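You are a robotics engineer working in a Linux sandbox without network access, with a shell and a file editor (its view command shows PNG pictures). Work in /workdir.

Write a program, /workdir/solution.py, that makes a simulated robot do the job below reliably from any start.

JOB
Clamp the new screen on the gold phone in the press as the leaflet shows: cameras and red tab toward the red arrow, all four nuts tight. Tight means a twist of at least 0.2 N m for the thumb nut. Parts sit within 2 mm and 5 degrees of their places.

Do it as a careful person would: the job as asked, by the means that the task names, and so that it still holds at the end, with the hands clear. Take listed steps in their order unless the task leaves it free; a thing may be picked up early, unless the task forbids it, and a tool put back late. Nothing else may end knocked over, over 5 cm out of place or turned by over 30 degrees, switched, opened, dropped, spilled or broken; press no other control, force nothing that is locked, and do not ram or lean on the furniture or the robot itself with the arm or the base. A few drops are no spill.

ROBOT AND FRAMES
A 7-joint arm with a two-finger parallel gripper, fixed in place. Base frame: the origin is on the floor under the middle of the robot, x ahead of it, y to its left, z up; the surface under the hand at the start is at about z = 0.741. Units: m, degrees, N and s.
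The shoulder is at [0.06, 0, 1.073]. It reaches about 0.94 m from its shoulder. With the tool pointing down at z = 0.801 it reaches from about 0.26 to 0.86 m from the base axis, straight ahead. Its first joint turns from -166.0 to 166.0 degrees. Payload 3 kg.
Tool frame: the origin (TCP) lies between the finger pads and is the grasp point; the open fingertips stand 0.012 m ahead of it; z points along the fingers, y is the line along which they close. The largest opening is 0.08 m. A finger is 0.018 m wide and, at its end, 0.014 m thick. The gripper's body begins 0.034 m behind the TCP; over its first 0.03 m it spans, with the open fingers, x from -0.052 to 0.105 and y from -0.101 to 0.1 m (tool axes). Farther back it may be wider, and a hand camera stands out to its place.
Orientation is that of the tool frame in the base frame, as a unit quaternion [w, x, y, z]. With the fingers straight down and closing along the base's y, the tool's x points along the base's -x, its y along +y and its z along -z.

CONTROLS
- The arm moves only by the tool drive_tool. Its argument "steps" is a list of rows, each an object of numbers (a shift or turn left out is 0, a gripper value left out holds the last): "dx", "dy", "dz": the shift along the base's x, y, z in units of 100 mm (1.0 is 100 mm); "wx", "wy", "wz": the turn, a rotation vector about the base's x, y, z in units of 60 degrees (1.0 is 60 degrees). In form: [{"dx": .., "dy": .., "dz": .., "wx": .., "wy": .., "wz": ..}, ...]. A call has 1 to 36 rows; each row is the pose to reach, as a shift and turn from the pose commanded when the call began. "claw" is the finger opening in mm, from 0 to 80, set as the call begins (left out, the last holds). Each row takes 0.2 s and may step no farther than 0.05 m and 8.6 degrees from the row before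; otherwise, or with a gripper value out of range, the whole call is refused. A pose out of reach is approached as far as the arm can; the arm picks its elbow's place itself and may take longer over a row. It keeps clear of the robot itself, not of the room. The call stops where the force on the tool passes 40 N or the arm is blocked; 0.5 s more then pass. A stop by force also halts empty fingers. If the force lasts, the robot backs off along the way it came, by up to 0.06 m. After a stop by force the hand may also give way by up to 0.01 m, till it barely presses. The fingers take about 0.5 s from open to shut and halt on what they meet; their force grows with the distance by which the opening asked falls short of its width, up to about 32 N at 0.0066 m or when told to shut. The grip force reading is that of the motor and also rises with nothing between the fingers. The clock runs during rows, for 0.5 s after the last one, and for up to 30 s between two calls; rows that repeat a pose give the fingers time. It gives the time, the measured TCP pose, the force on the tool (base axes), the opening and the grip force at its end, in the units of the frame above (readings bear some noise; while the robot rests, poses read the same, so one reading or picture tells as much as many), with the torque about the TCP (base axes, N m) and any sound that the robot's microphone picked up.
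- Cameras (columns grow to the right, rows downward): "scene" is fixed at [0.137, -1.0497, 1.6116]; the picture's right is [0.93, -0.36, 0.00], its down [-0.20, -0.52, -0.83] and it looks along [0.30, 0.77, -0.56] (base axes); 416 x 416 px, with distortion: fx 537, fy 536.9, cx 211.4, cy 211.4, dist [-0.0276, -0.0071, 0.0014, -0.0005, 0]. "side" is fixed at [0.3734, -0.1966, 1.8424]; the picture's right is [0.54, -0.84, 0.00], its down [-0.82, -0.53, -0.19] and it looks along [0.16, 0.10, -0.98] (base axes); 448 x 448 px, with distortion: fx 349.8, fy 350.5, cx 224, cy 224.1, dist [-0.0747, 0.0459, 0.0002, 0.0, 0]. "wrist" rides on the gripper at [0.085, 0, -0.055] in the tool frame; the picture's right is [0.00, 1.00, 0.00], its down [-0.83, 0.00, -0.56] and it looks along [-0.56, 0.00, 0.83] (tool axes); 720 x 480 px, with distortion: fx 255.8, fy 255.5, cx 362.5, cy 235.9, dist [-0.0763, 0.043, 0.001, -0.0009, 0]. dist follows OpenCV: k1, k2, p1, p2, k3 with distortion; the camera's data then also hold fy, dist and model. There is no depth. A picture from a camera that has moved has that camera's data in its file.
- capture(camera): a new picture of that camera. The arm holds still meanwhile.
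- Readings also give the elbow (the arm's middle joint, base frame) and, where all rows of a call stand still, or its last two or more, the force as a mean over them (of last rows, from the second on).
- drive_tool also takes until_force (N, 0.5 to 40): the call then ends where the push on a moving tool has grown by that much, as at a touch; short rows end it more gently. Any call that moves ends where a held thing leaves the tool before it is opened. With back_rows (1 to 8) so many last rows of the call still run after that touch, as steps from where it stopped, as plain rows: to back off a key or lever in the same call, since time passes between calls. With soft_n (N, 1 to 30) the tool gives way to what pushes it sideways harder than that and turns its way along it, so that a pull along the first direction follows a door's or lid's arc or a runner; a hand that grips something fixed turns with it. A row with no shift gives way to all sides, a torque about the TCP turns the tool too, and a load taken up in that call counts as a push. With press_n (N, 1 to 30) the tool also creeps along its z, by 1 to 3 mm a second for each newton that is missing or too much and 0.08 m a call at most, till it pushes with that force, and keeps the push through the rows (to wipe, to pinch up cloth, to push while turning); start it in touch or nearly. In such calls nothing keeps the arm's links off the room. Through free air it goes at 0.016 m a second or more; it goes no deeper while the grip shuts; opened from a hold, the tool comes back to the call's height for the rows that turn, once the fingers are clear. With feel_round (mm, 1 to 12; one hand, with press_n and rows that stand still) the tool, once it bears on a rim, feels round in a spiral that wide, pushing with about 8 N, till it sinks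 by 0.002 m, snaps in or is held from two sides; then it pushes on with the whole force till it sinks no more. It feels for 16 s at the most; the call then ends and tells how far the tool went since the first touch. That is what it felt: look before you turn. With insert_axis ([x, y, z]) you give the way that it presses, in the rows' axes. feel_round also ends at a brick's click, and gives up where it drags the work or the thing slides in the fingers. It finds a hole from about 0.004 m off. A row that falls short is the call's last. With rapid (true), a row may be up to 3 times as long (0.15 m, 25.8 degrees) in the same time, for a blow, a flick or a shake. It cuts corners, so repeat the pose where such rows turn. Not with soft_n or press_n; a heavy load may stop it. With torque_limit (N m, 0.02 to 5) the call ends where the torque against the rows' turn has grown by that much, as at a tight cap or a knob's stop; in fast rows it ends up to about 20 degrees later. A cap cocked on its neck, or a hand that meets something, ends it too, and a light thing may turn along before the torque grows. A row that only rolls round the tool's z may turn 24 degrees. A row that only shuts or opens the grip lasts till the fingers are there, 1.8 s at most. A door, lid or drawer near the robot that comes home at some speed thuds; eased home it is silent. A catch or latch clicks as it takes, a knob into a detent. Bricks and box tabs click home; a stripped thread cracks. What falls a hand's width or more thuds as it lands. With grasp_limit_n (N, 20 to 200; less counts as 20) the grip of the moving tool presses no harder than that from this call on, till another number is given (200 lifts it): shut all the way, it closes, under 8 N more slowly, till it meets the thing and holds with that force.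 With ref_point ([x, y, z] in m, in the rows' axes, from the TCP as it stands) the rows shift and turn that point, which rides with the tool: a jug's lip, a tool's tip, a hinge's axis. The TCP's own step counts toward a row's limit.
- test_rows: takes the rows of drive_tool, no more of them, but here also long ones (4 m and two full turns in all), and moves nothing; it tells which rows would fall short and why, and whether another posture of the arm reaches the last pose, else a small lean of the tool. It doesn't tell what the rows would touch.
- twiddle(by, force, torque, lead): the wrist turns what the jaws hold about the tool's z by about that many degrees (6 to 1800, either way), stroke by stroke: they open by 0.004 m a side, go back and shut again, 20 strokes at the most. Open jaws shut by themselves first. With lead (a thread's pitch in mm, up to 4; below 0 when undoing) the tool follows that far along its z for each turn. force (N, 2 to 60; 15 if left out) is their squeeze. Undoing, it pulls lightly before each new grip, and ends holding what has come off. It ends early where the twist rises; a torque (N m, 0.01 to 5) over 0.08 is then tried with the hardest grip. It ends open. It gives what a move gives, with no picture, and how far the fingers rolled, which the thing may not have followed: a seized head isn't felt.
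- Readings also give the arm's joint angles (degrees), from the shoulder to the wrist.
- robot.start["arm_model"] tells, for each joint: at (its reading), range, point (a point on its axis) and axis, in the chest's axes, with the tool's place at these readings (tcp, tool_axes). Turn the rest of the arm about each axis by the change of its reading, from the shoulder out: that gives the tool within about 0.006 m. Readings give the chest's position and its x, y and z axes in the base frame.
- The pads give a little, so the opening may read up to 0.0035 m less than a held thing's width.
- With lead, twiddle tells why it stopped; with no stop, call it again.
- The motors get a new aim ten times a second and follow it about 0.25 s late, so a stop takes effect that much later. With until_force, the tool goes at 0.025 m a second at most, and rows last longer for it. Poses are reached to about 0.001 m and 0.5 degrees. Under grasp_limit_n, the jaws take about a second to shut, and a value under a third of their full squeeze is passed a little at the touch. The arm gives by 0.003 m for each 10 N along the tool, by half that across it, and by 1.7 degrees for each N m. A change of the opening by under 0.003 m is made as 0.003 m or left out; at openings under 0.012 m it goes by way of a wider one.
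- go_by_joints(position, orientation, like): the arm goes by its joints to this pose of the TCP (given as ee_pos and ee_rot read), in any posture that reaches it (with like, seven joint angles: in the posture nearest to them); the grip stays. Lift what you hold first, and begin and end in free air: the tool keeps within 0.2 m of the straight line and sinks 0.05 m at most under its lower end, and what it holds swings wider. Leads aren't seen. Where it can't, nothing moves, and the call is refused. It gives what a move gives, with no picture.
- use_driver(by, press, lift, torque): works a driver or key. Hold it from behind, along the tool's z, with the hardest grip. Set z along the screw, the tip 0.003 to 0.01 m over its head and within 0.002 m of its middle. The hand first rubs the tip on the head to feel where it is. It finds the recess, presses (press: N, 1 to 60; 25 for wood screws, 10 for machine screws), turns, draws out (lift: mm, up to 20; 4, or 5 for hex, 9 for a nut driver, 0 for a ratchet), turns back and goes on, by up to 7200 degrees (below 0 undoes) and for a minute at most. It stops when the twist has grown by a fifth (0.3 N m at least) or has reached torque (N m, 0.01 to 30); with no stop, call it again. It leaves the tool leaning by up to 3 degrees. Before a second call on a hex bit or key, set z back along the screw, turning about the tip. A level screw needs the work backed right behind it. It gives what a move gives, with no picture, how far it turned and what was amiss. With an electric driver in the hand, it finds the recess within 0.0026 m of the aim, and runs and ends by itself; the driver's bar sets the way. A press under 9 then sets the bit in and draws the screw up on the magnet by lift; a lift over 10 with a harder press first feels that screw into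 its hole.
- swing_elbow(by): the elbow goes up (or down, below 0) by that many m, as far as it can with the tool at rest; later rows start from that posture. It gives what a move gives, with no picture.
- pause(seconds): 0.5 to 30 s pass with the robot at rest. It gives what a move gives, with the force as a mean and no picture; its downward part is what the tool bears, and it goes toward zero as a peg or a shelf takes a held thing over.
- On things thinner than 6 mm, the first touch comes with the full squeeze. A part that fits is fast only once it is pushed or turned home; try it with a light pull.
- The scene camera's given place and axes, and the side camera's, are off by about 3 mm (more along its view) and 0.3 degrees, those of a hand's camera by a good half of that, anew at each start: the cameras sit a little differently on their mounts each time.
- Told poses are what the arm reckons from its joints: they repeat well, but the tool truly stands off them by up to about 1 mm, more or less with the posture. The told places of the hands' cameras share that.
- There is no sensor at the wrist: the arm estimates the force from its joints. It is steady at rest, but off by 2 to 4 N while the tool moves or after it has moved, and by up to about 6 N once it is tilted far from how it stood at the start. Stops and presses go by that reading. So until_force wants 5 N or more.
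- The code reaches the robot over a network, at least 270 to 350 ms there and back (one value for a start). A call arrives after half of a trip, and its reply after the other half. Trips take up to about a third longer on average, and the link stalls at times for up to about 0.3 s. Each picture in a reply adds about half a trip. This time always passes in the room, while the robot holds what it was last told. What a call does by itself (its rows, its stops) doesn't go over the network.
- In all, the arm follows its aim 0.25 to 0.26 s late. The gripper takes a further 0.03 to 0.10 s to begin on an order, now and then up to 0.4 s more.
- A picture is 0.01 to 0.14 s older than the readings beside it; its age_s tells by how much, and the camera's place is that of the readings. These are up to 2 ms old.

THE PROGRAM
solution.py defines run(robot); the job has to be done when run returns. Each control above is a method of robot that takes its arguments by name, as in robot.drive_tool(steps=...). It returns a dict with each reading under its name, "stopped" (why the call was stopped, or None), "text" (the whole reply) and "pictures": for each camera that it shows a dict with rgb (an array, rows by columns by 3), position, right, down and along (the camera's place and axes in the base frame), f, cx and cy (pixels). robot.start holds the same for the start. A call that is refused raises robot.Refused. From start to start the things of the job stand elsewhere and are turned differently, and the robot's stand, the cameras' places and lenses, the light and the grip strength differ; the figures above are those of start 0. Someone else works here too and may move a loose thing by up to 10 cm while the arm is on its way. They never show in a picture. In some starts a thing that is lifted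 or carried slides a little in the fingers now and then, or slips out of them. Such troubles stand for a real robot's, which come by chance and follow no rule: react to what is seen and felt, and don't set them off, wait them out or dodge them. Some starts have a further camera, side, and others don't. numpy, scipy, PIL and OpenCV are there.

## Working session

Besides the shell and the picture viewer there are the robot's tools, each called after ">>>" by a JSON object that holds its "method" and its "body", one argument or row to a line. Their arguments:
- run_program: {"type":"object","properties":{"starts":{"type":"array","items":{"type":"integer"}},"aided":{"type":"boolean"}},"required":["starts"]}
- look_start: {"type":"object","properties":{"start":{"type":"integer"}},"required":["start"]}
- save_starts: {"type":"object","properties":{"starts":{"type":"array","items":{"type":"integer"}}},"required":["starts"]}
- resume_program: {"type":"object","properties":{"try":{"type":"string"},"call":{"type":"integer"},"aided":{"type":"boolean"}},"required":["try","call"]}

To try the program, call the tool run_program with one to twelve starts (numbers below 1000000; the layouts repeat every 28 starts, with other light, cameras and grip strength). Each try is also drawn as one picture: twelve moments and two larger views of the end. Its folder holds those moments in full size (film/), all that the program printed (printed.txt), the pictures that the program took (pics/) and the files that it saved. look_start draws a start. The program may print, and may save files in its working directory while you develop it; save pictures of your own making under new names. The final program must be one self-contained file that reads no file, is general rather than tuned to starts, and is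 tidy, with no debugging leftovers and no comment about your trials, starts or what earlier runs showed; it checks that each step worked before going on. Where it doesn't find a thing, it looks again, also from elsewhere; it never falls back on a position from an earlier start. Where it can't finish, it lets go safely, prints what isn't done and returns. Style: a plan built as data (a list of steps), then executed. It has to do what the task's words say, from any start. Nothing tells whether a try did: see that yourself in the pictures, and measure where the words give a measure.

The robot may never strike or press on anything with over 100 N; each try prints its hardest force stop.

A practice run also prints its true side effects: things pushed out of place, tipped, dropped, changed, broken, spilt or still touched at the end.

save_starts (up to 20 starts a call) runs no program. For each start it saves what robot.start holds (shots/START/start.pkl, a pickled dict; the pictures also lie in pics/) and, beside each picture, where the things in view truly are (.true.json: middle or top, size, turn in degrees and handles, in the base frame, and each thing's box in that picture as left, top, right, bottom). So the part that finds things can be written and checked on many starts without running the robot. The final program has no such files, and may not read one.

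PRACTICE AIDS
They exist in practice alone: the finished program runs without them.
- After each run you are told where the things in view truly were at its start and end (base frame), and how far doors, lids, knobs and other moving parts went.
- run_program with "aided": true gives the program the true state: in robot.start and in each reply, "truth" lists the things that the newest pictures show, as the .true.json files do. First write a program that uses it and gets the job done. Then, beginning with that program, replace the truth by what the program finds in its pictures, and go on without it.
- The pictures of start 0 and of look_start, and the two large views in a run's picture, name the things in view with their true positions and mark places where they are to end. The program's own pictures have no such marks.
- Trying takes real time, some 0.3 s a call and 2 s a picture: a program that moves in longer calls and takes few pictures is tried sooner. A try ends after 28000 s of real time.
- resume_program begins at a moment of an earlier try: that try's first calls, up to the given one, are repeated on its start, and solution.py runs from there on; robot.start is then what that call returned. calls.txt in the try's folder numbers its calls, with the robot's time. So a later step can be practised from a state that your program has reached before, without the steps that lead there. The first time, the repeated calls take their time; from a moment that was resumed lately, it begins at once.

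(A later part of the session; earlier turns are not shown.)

View /workdir/view/a.png

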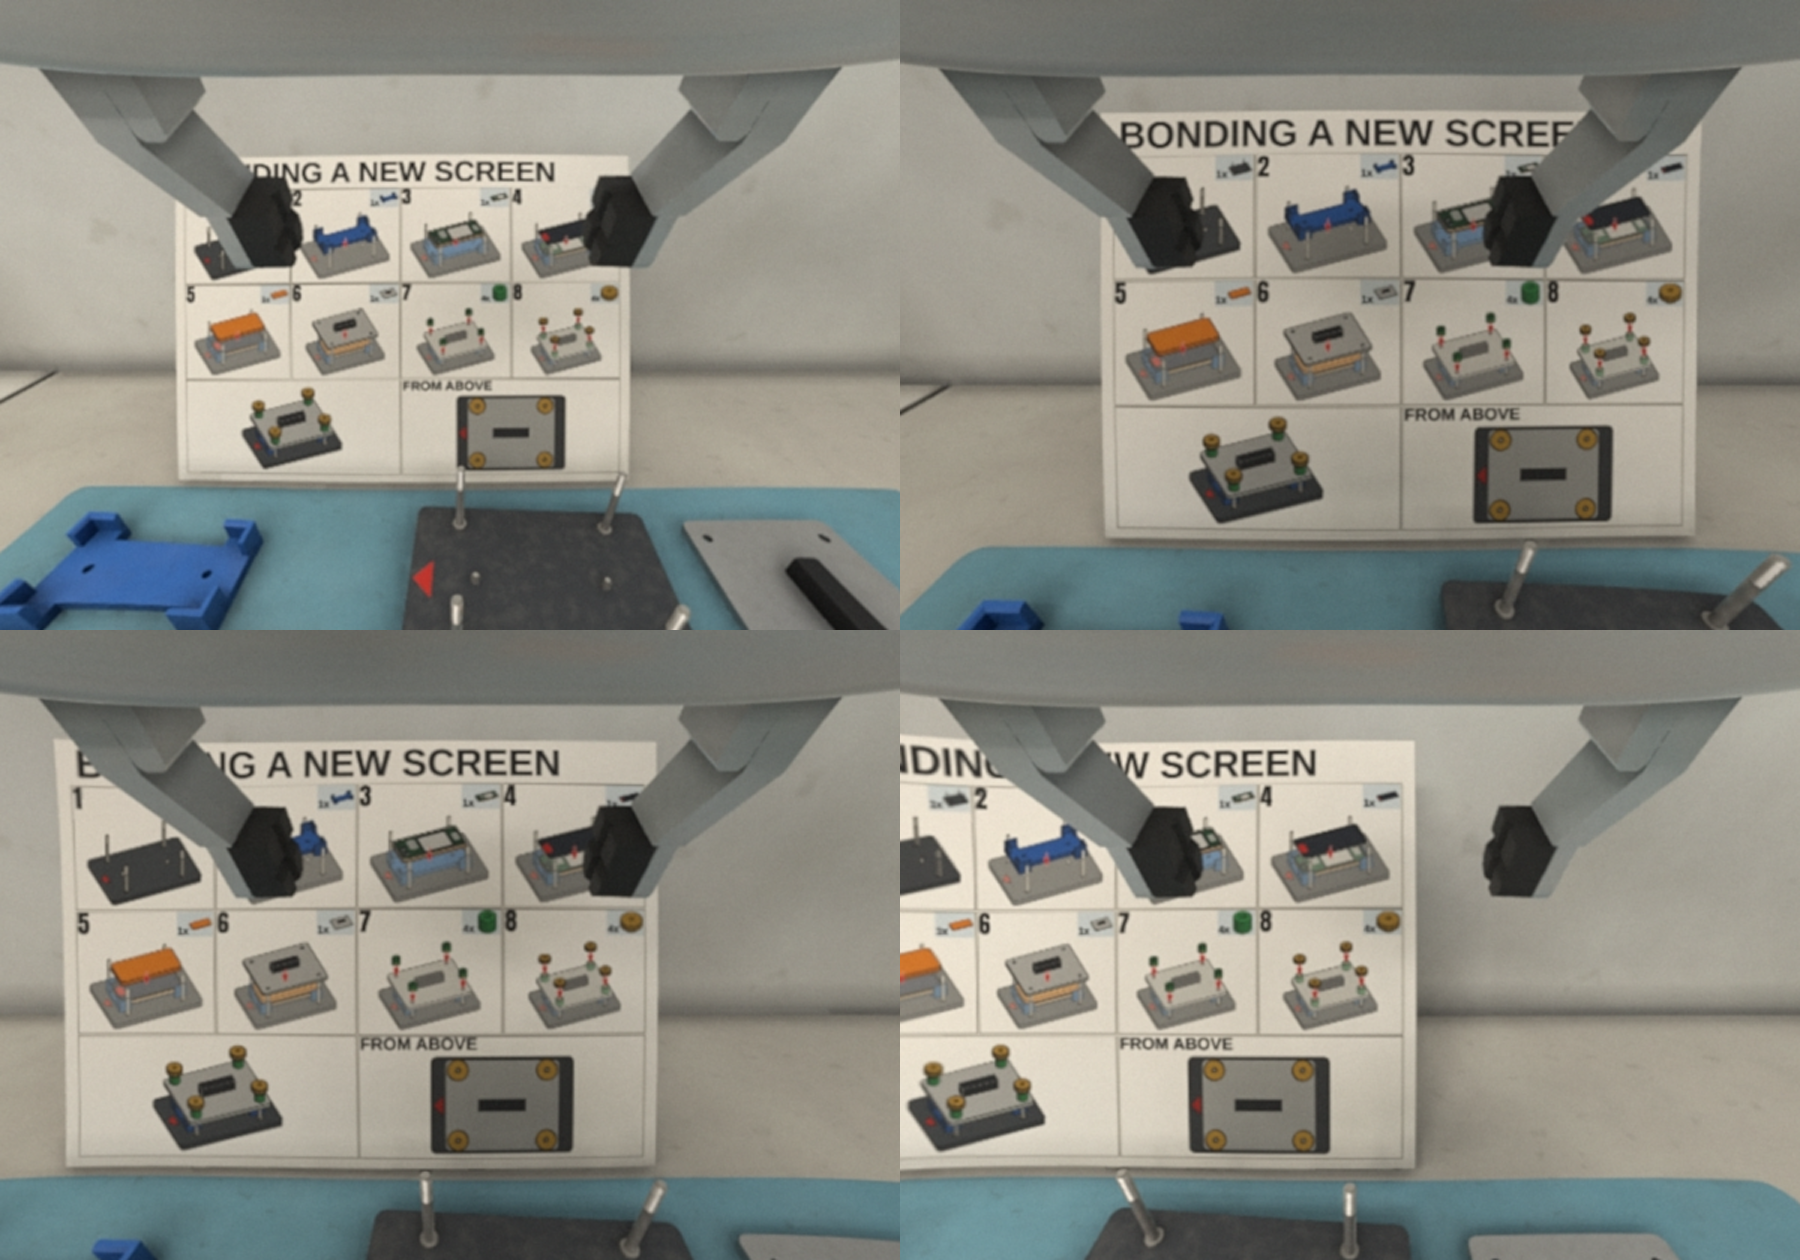

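View /workdir/view/b.png

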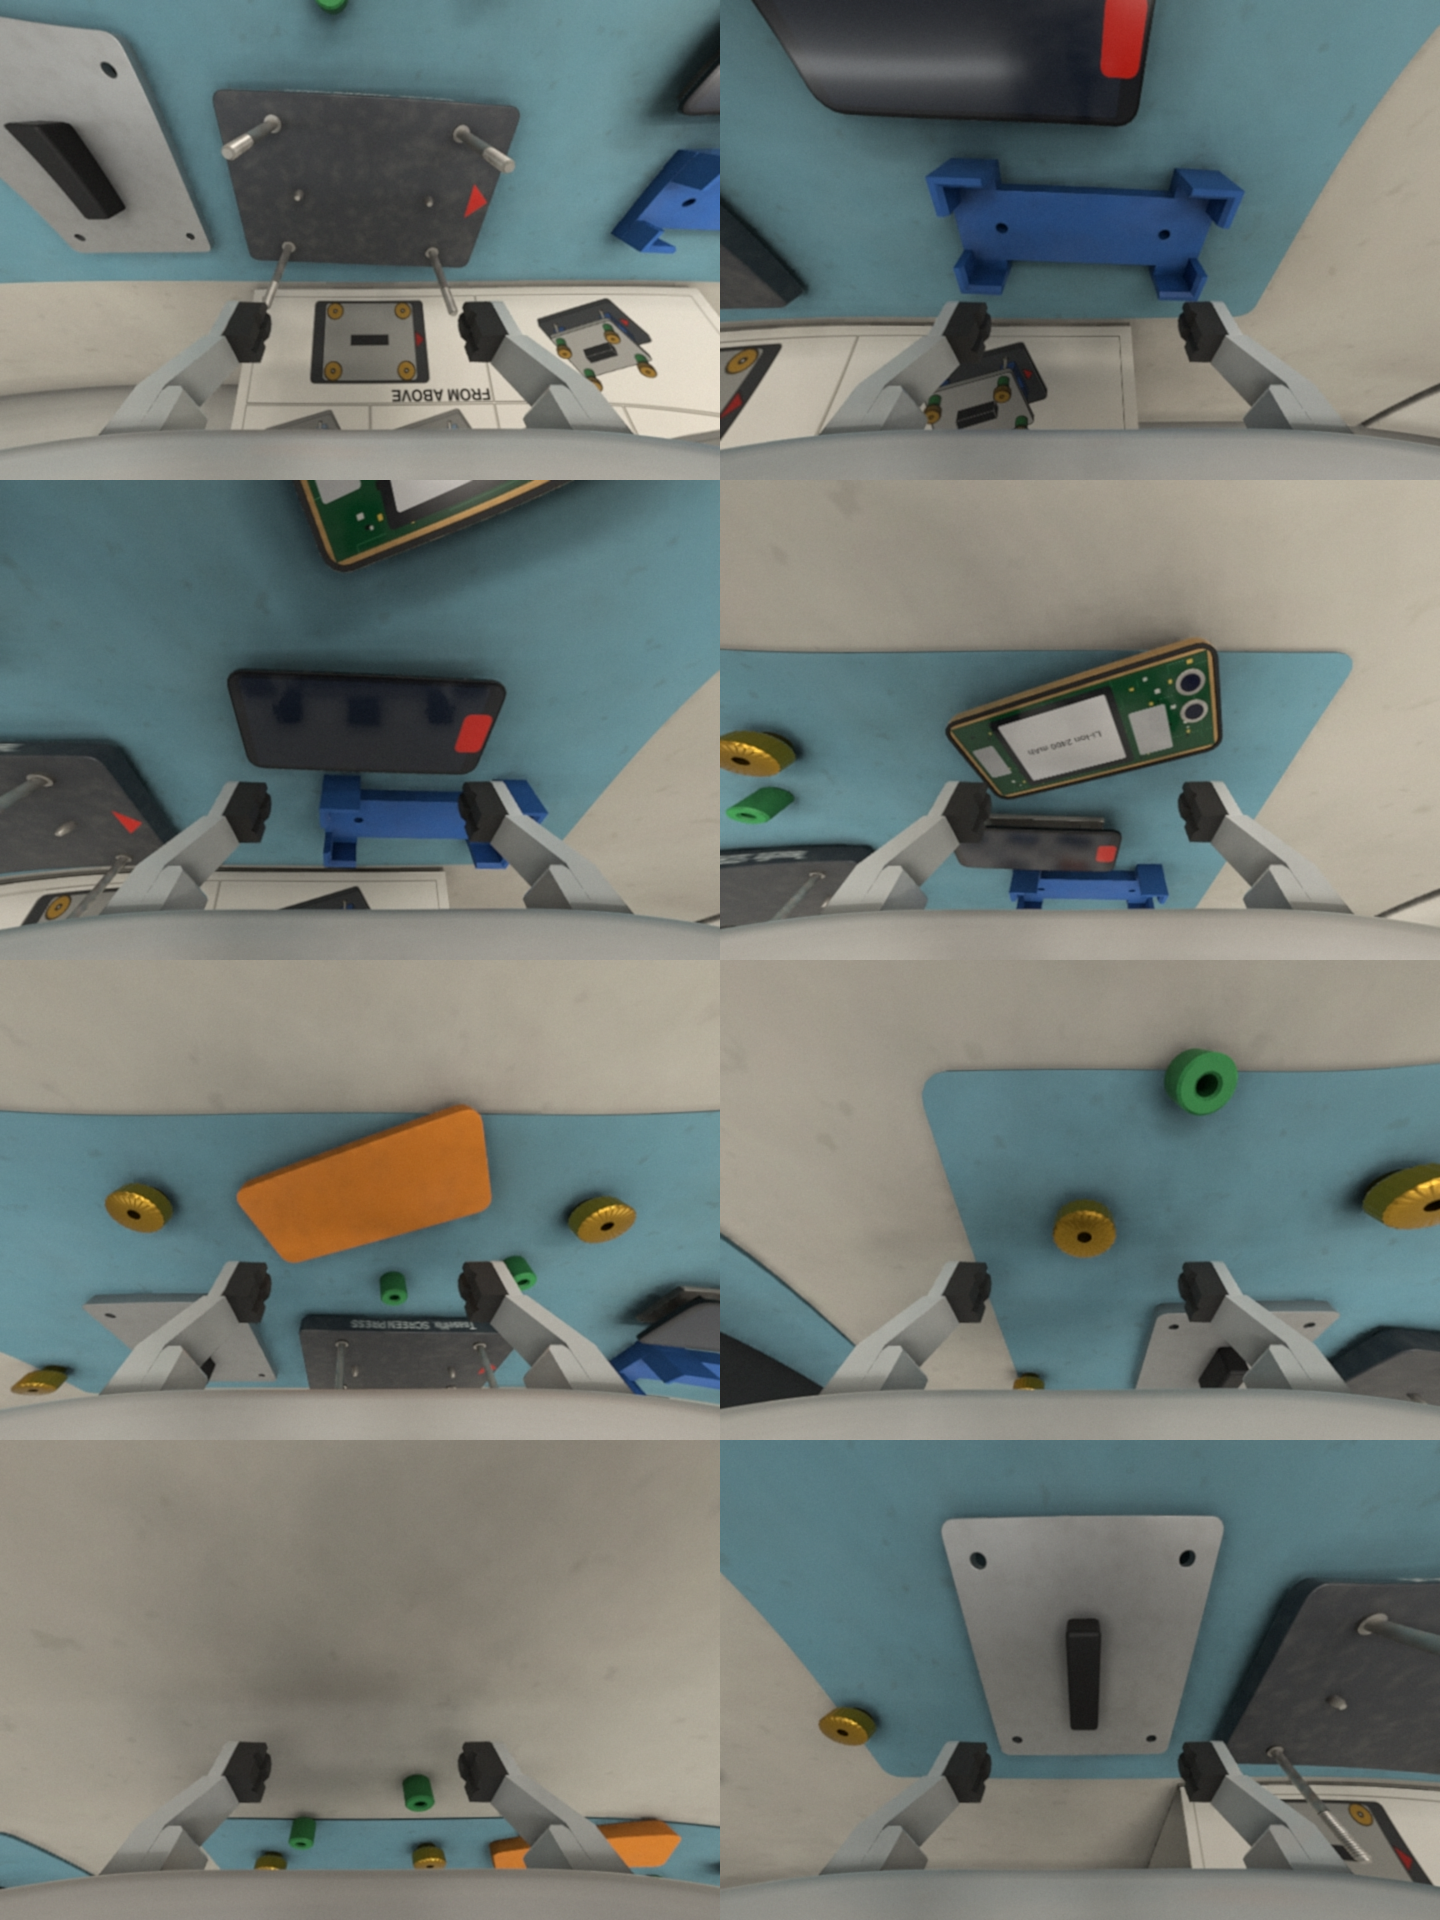

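```bash
cd /workdir; python3 - <<'E'
import pickle, numpy as np
from scipy.spatial.transform import Rotation as Rot
for s in range(0,28,4):
    d=pickle.load(open(f'shots/{s}/start.pkl','rb')); w=d['pictures']['wrist']
    T=np.array(d['arm_model']['tool_axes']).T
    print(s,w['f'],w['fy'],w['cx'],w['cy'],w['dist'],(T.T@(w['position']-np.array(d['ee_pos']))).round(4),(T.T@w['along']).round(4),(T.T@w['right']).round(4), d['pictures']['scene']['position'], d['pictures']['scene']['f'])
E
cat > dev/explore2.py <<'E'
import numpy as np, pickle, json
from scipy.spatial.transform import Rotation as Rot
def q2R(q): return Rot.from_quat([q[1],q[2],q[3],q[0]])
DOWN=Rot.from_quat([0,1,0,0])
def ori(yaw,pitch=0): return Rot.from_euler('z',yaw,degrees=True)*Rot.from_euler('y',-pitch,degrees=True)*DOWN
class A:
    def __init__(s,r):
        s.r=r; s.last=r.start; s.p=np.array(r.start['ee_pos']); s.R=q2R(r.start['ee_rot']); s.log=[]
    def go(s,p,R,**k):
        p=np.array(p,float); d=p-s.p; w=(R*s.R.inv()).as_rotvec(degrees=True)
        n=int(max(1,np.ceil(np.linalg.norm(d)/0.04),np.ceil(np.linalg.norm(w)/8)))
        rows=[dict(zip(('dx','dy','dz','wx','wy','wz'),map(float,np.r_[d*10,w/60]*(i/n)))) for i in range(1,n+1)]
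        rows.append(rows[-1])
        s.last=s.r.drive_tool(steps=rows,**k); s.p=p; s.R=R
        e=(np.array(s.last['ee_pos'])-p)*1000
        if s.last['stopped'] or abs(e).max()>1.5:
            print('go',p.round(4),'err',e.round(1),s.last['stopped'],s.last['ft_force'],s.last['joint angles'],s.last['time'])
            s.p=np.array(s.last['ee_pos']); s.R=q2R(s.last['ee_rot'])
    def cap(s,name,cam='wrist'):
        o=s.r.capture(camera=cam); s.log.append((name,s.last,o)); return o
def run(robot):
    a=A(robot)
    T={}
    for t in robot.start['truth']: T.setdefault(t['name'],t)
    def orbit(n,h,views):
        c=np.array(T[n]['centre'])
        a.go([a.p[0],a.p[1],0.92],a.R)
        a.go([c[0],c[1],0.92],ori(views[0][0]))
        for yaw,pitch,back in views:
            R=ori(yaw,pitch); p=np.array([c[0],c[1],h])-back*Rot.from_euler('z',yaw,degrees=True).apply([1,0,0])
            a.go(p,R); a.cap(n)
        a.go([a.p[0],a.p[1],0.92],ori(views[-1][0]))
    orbit('press base',0.87,[(-120,0,-.01),(-90,0,-.01),(-45,0,-.01),(0,0,-.01),(45,0,-.01),(90,0,-.01),(120,0,-.01),(90,-25,-0.04),(0,20,0.03),(0,-20,-0.03),(-90,20,0.03)])
    a.go([0.6,0.0,0.87],ori(-90)); a.cap('hand','scene'); a.cap('hand','side')
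    a.go([0.6,0.0,0.87],ori(0)); a.cap('hand','scene'); a.cap('hand','side')
    orbit('phone mould',0.80,[(-90,0,0),(-45,0,0),(0,0,0),(45,0,0),(90,0,0),(90,-15,-0.03),(0,20,0.04)])
    orbit('new screen',0.80,[(-90,0,0),(0,0,0),(90,0,0),(0,25,0.05)])
    orbit('opened gold phone',0.80,[(-90,0,0),(0,0,0),(90,0,0),(0,25,0.05)])
    orbit('thumb nut',0.775,[(-90,0,0),(0,0,0),(90,0,0)])
    c=np.array(T['thumb nut']['centre']); a.go([c[0]-.03,c[1],0.80],ori(0,20)); a.go([c[0]-.02,c[1],0.785],ori(0,30)); a.cap('thumb nut'); a.go([c[0]-.03,c[1],0.92],ori(0,0))
    orbit('rubber buffer',0.775,[(-90,0,0),(0,0,0),(90,0,0)])
    orbit('pressure pad',0.80,[(-90,0,0),(0,0,0),(90,0,0)])
    orbit('pressure plate',0.81,[(-90,0,0),(0,0,0),(90,0,0),(0,20,0.05)])
    for w in (60,40,27,18,0,80):
        a.go(a.p,a.R,claw=w); a.cap('fingers%d'%w)
    pickle.dump(a.log,open('log.pkl','wb'))
E
cp dev/explore2.py solution.py
```

```text
0 255.8 255.5 362.5 235.9 [-0.0763  0.043   0.001  -0.0009  0.    ] [ 0.0844  0.0004 -0.0554] [-5.627e-01  8.000e-04  8.266e-01] [ 2.e-04  1.e+00 -8.e-04] [ 0.137  -1.0497  1.6116] 537.0
4 255.8 255.5 362.5 235.9 [-0.0763  0.043   0.001  -0.0009  0.    ] [ 0.0838  0.0007 -0.0552] [-5.624e-01  5.000e-04  8.270e-01] [ 1.e-04  1.e+00 -5.e-04] [0.1383 0.7246 1.3754] 430.2
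8 255.8 255.5 362.5 235.9 [-0.0763  0.043   0.001  -0.0009  0.    ] [ 0.0855 -0.0005 -0.055 ] [-0.5618  0.0011  0.8273] [ 1.2e-03  1.0e+00 -7.0e-04] [0.1854 0.9273 1.8312] 546.0
12 255.8 255.5 362.5 235.9 [-0.0763  0.043   0.001  -0.0009  0.    ] [ 0.0843 -0.0003 -0.0552] [-0.5633  0.0014  0.8263] [ 5.0e-04  1.0e+00 -1.3e-03] [ 0.6552 -0.5095  1.8307] 509.4
16 255.8 255.5 362.5 235.9 [-0.0763  0.043   0.001  -0.0009  0.    ] [ 0.084   0.0004 -0.055 ] [-5.625e-01 -6.000e-04  8.270e-01] [3.e-04 1.e+00 9.e-04] [ 0.8865 -0.5458  1.5509] 516.8
20 255.8 255.5 362.5 235.9 [-0.0763  0.043   0.001  -0.0009  0.    ] [ 0.0851 -0.0012 -0.0552] [-5.629e-01  6.000e-04  8.265e-01] [1.9e-03 1.0e+00 6.0e-04] [ 0.5125 -0.184   1.4457] 395.0
24 255.8 255.5 362.5 235.9 [-0.0763  0.043   0.001  -0.0009  0.    ] [ 0.0854 -0.0005 -0.0549] [-5.625e-01  6.000e-04  8.268e-01] [ 2.e-04  1.e+00 -6.e-04] [ 0.2156 -0.6602  1.376 ] 388.7
```

>>> {"method": "run_program", "body": {
  "starts": [19],
  "aided": true
}}

```text
start 19: the program ran to its end; ended at 208 s after 124 calls; force stops 0; side effects: none; picture: runs/005_start19/film.png
truly, at the start (base frame, m): press base middle [0.649, 0.081, 0.78], turned -90.0 degrees; phone mould middle [0.738, 0.275, 0.755], turned -87.0 degrees; opened gold phone middle [0.487, 0.308, 0.76], turned -121.0 degrees; new screen middle [0.611, 0.277, 0.757], turned -79.0 degrees; pressure pad middle [0.593, -0.286, 0.747], turned 21.0 degrees; pressure plate middle [0.698, -0.144, 0.755], turned -84.0 degrees; rubber buffer middle [0.421, 0.206, 0.748], turned 14.0 degrees; rubber buffer middle [0.555, 0.024, 0.75], turned -174.0 degrees; rubber buffer middle [0.381, -0.02, 0.748], turned -147.0 degrees; rubber buffer middle [0.512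, 0.096, 0.75], turned -100.0 degrees; thumb nut middle [0.49, -0.034, 0.749], turned 52.0 degrees; thumb nut middle [0.548, 0.166, 0.749], turned 173.0 degrees; thumb nut middle [0.406, -0.16, 0.747], turned 166.0 degrees; thumb nut middle [0.583, -0.057, 0.749], turned 68.0 degrees; phone rest middle [0.487, 0.308, 0.749], turned -121.0 degrees; screen rest middle [0.611, 0.277, 0.749], turned -79.0 degrees
truly, at the end (base frame, m): press base middle [0.649, 0.081, 0.78], turned -90.0 degrees; phone mould middle [0.738, 0.275, 0.755], turned -87.0 degrees; opened gold phone middle [0.487, 0.308, 0.76], turned -121.0 degrees; new screen middle [0.611, 0.277, 0.757], turned -79.0 degrees; pressure pad middle [0.593, -0.286, 0.747], turned 21.0 degrees; pressure plate middle [0.698, -0.144, 0.755], turned -84.0 degrees; rubber buffer middle [0.555, 0.024, 0.75], turned -174.0 degrees; rubber buffer middle [0.381, -0.02, 0.748], turned -147.0 degrees; rubber buffer middle [0.512, 0.096, 0.75], turned -100.0 degrees; thumb nut middle [0.49, -0.034, 0.749], turned 52.0 degrees; thumb nut middle [0.548, 0.166, 0.749], turned 173.0 degrees; thumb nut middle [0.406, -0.16, 0.747], turned 166.0 degrees; thumb nut middle [0.583, -0.057, 0.749], turned 68.0 degrees; leaflet middle [0.892, 0.065, 0.873], turned -90.0 degrees; blue phone middle [0.664, -0.535, 0.81], turned -90.0 degrees; red phone middle [0.612, -0.535, 0.81], turned -90.0 degrees
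```

```bash
cd /workdir; cat runs/005_start19/printed.txt; cat > dev/mont.py <<'E'
import cv2,numpy as np
def mont(ims,cols,path):
    h=max(i.shape[0] for i in ims); w=max(i.shape[1] for i in ims)
    ims=[np.pad(i,((0,h-i.shape[0]),(0,w-i.shape[1]),(0,0))) for i in ims]
    while len(ims)%cols: ims.append(np.zeros_like(ims[0]))
    cv2.imwrite(path,np.vstack([np.hstack(ims[i:i+cols]) for i in range(0,len(ims),cols)])[:,:,::-1])
def zoom(im,box,f): 
    x0,y0,x1,y1=box
    return cv2.resize(np.ascontiguousarray(im[y0:y1,x0:x1]),None,fx=f,fy=f,interpolation=cv2.INTER_CUBIC)
E
python3 - <<'E'
import sys; sys.path.insert(0,'dev')
from mont import *
import pickle
L=pickle.load(open('runs/005_start19/log.pkl','rb'))
print([(i,l[0]) for i,l in enumerate(L)])
g=lambda i:list(L[i][2]['pictures'].values())[0]['rgb']
mont([zoom(g(i),(0,0,416,416),1.6) for i in (11,12,13,14)],2,'view/a.png')
mont([zoom(g(i),(160,60,560,360),1.5) for i in (8,10,15,16,17,21,25,29,33)],3,'view/b.png')
E
```

```text
[(0, 'press base'), (1, 'press base'), (2, 'press base'), (3, 'press base'), (4, 'press base'), (5, 'press base'), (6, 'press base'), (7, 'press base'), (8, 'press base'), (9, 'press base'), (10, 'press base'), (11, 'hand'), (12, 'hand'), (13, 'hand'), (14, 'hand'), (15, 'phone mould'), (16, 'phone mould'), (17, 'phone mould'), (18, 'phone mould'), (19, 'phone mould'), (20, 'phone mould'), (21, 'phone mould'), (22, 'new screen'), (23, 'new screen'), (24, 'new screen'), (25, 'new screen'), (26, 'opened gold phone'), (27, 'opened gold phone'), (28, 'opened gold phone'), (29, 'opened gold phone'), (30, 'thumb nut'), (31, 'thumb nut'), (32, 'thumb nut'), (33, 'thumb nut'), (34, 'rubber buffer'), (35, 'rubber buffer'), (36, 'rubber buffer'), (37, 'pressure pad'), (38, 'pressure pad'), (39, 'pressure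 pad'), (40, 'pressure plate'), (41, 'pressure plate'), (42, 'pressure plate'), (43, 'pressure plate'), (44, 'fingers60'), (45, 'fingers40'), (46, 'fingers27'), (47, 'fingers18'), (48, 'fingers0'), (49, 'fingers80')]
```

View /workdir/view/a.png

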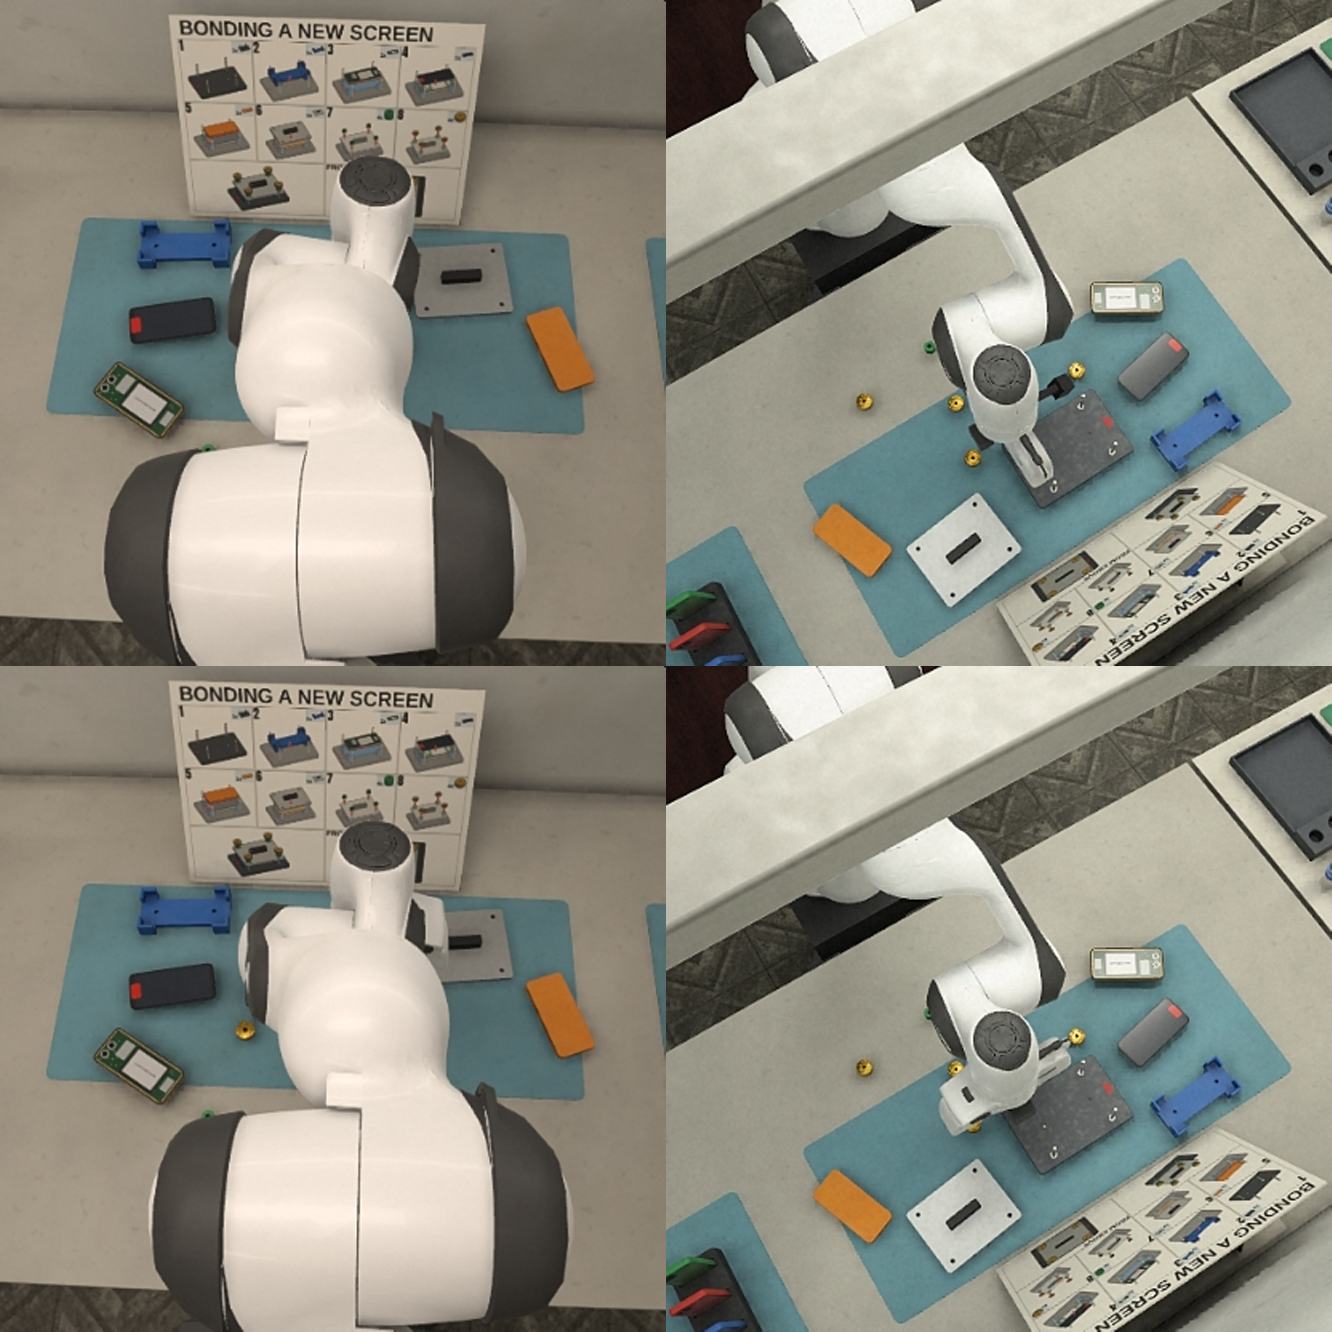

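View /workdir/view/b.png

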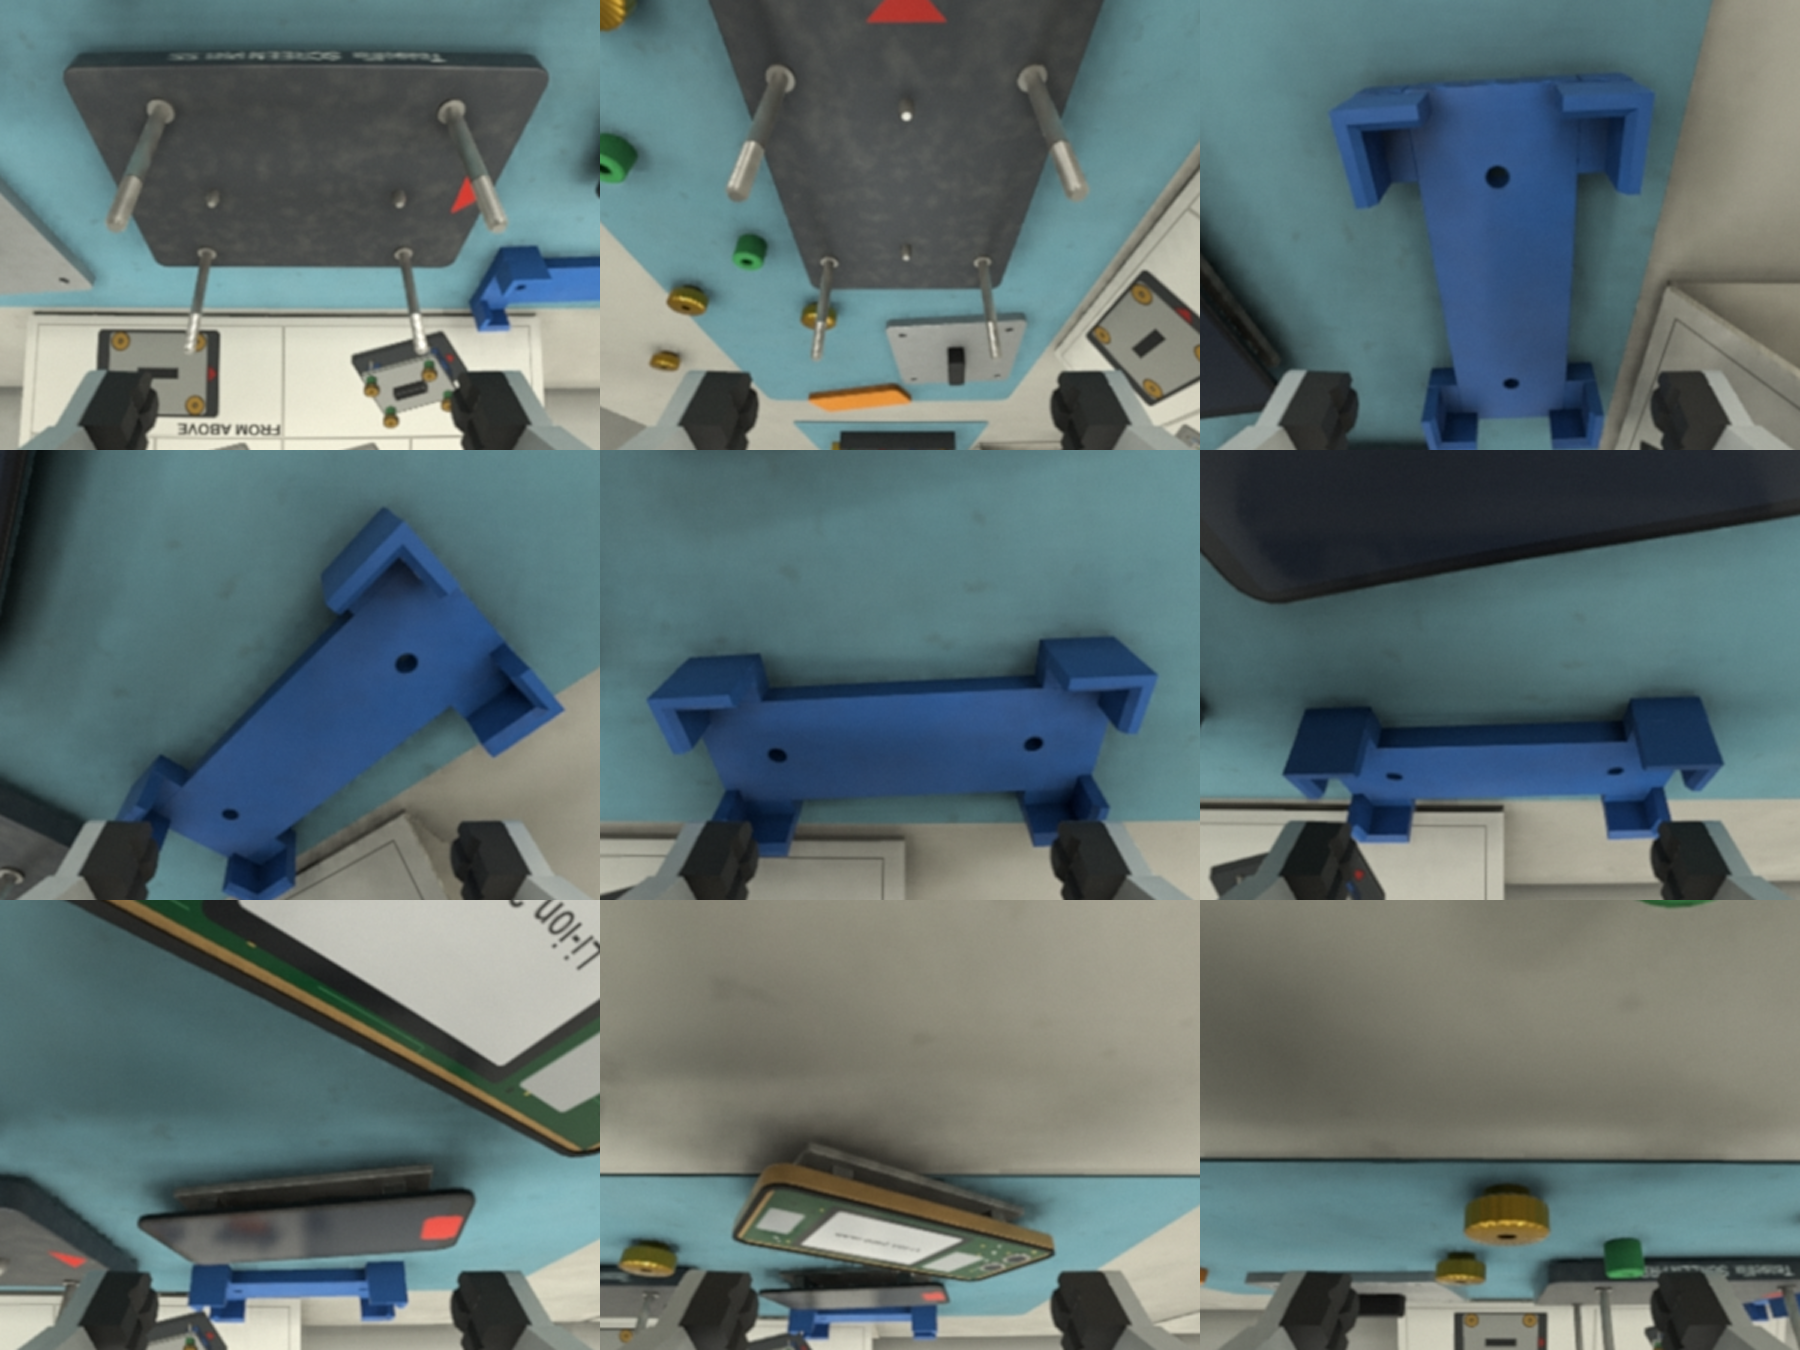

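```bash
cd /workdir; cat > dev/cam0.py <<'E'
import numpy as np, cv2
class V:
    def __init__(s,p):
        s.rgb=p['rgb']; s.t=np.array(p['position'],float); s.R=np.array([p['right'],p['down'],p['along']],float).T
        u,_,vt=np.linalg.svd(s.R); s.R=u@vt
        s.f=np.array([p['f'],p['fy']]); s.c=np.array([p['cx'],p['cy']]); s.d=np.array(p['dist'],float)
    def proj(s,P):
        q=(np.asarray(P)-s.t)@s.R; x=q[...,0]/q[...,2]; y=q[...,1]/q[...,2]
        k1,k2,p1,p2,k3=s.d; r=x*x+y*y; g=1+r*(k1+r*(k2+r*k3))
        return np.stack([x*g+2*p1*x*y+p2*(r+2*x*x),y*g+p1*(r+2*y*y)+2*p2*x*y],-1)*s.f+s.c
    def rect(s,c,yaw,hx,hy,res):
        a=np.radians(yaw); ex=np.array([np.cos(a),np.sin(a),0]); ey=np.array([-np.sin(a),np.cos(a),0])
        X,Y=np.meshgrid(np.arange(-hx,hx+1e-9,res),np.arange(hy,-hy-1e-9,-res))
        uv=s.proj(np.array(c)+X[...,None]*ex+Y[...,None]*ey).astype(np.float32)
        return cv2.remap(s.rgb,uv[...,0],uv[...,1],cv2.INTER_CUBIC)
def grid(im,hx,hy,res,step=0.01):
    im=im.copy()
    for x in np.arange(-int(hx/step),int(hx/step)+1)*step:
        u=int(round((x+hx)/res)); im[::4,min(u,im.shape[1]-1)]=(255,255,0)
        cv2.putText(im,str(int(round(x*1000))),(u-8,10),0,0.35,(255,255,0),1)
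    for y in np.arange(-int(hy/step),int(hy/step)+1)*step:
        v=int(round((hy-y)/res)); im[min(v,im.shape[0]-1),::4]=(255,255,0)
        cv2.putText(im,str(int(round(y*1000))),(0,v+3),0,0.35,(255,255,0),1)
    return im
E
python3 - <<'E'
import sys; sys.path.insert(0,'dev')
from mont import *; from cam0 import *
import pickle
L=pickle.load(open('runs/005_start19/log.pkl','rb'))
g=lambda i:V(list(L[i][2]['pictures'].values())[0])
def r(i,c,yaw,hx=.1,hy=.068,res=.00023): return grid(g(i).rect(c,yaw,hx,hy,res),hx,hy,res)
mont([r(9,[.649,.081,.754],-90),r(20,[.738,.275,.751],-87,.08,.05,.000185),r(26,[.487,.308,.764],-121,.08,.05,.000185),r(23,[.611,.277,.759],-79,.08,.05,.000185),r(41,[.698,-.144,.748],-84),r(38,[.593,-.286,.752],21,.08,.05,.000185)],2,'view/a.png')
E
```

```text
(no output)
```

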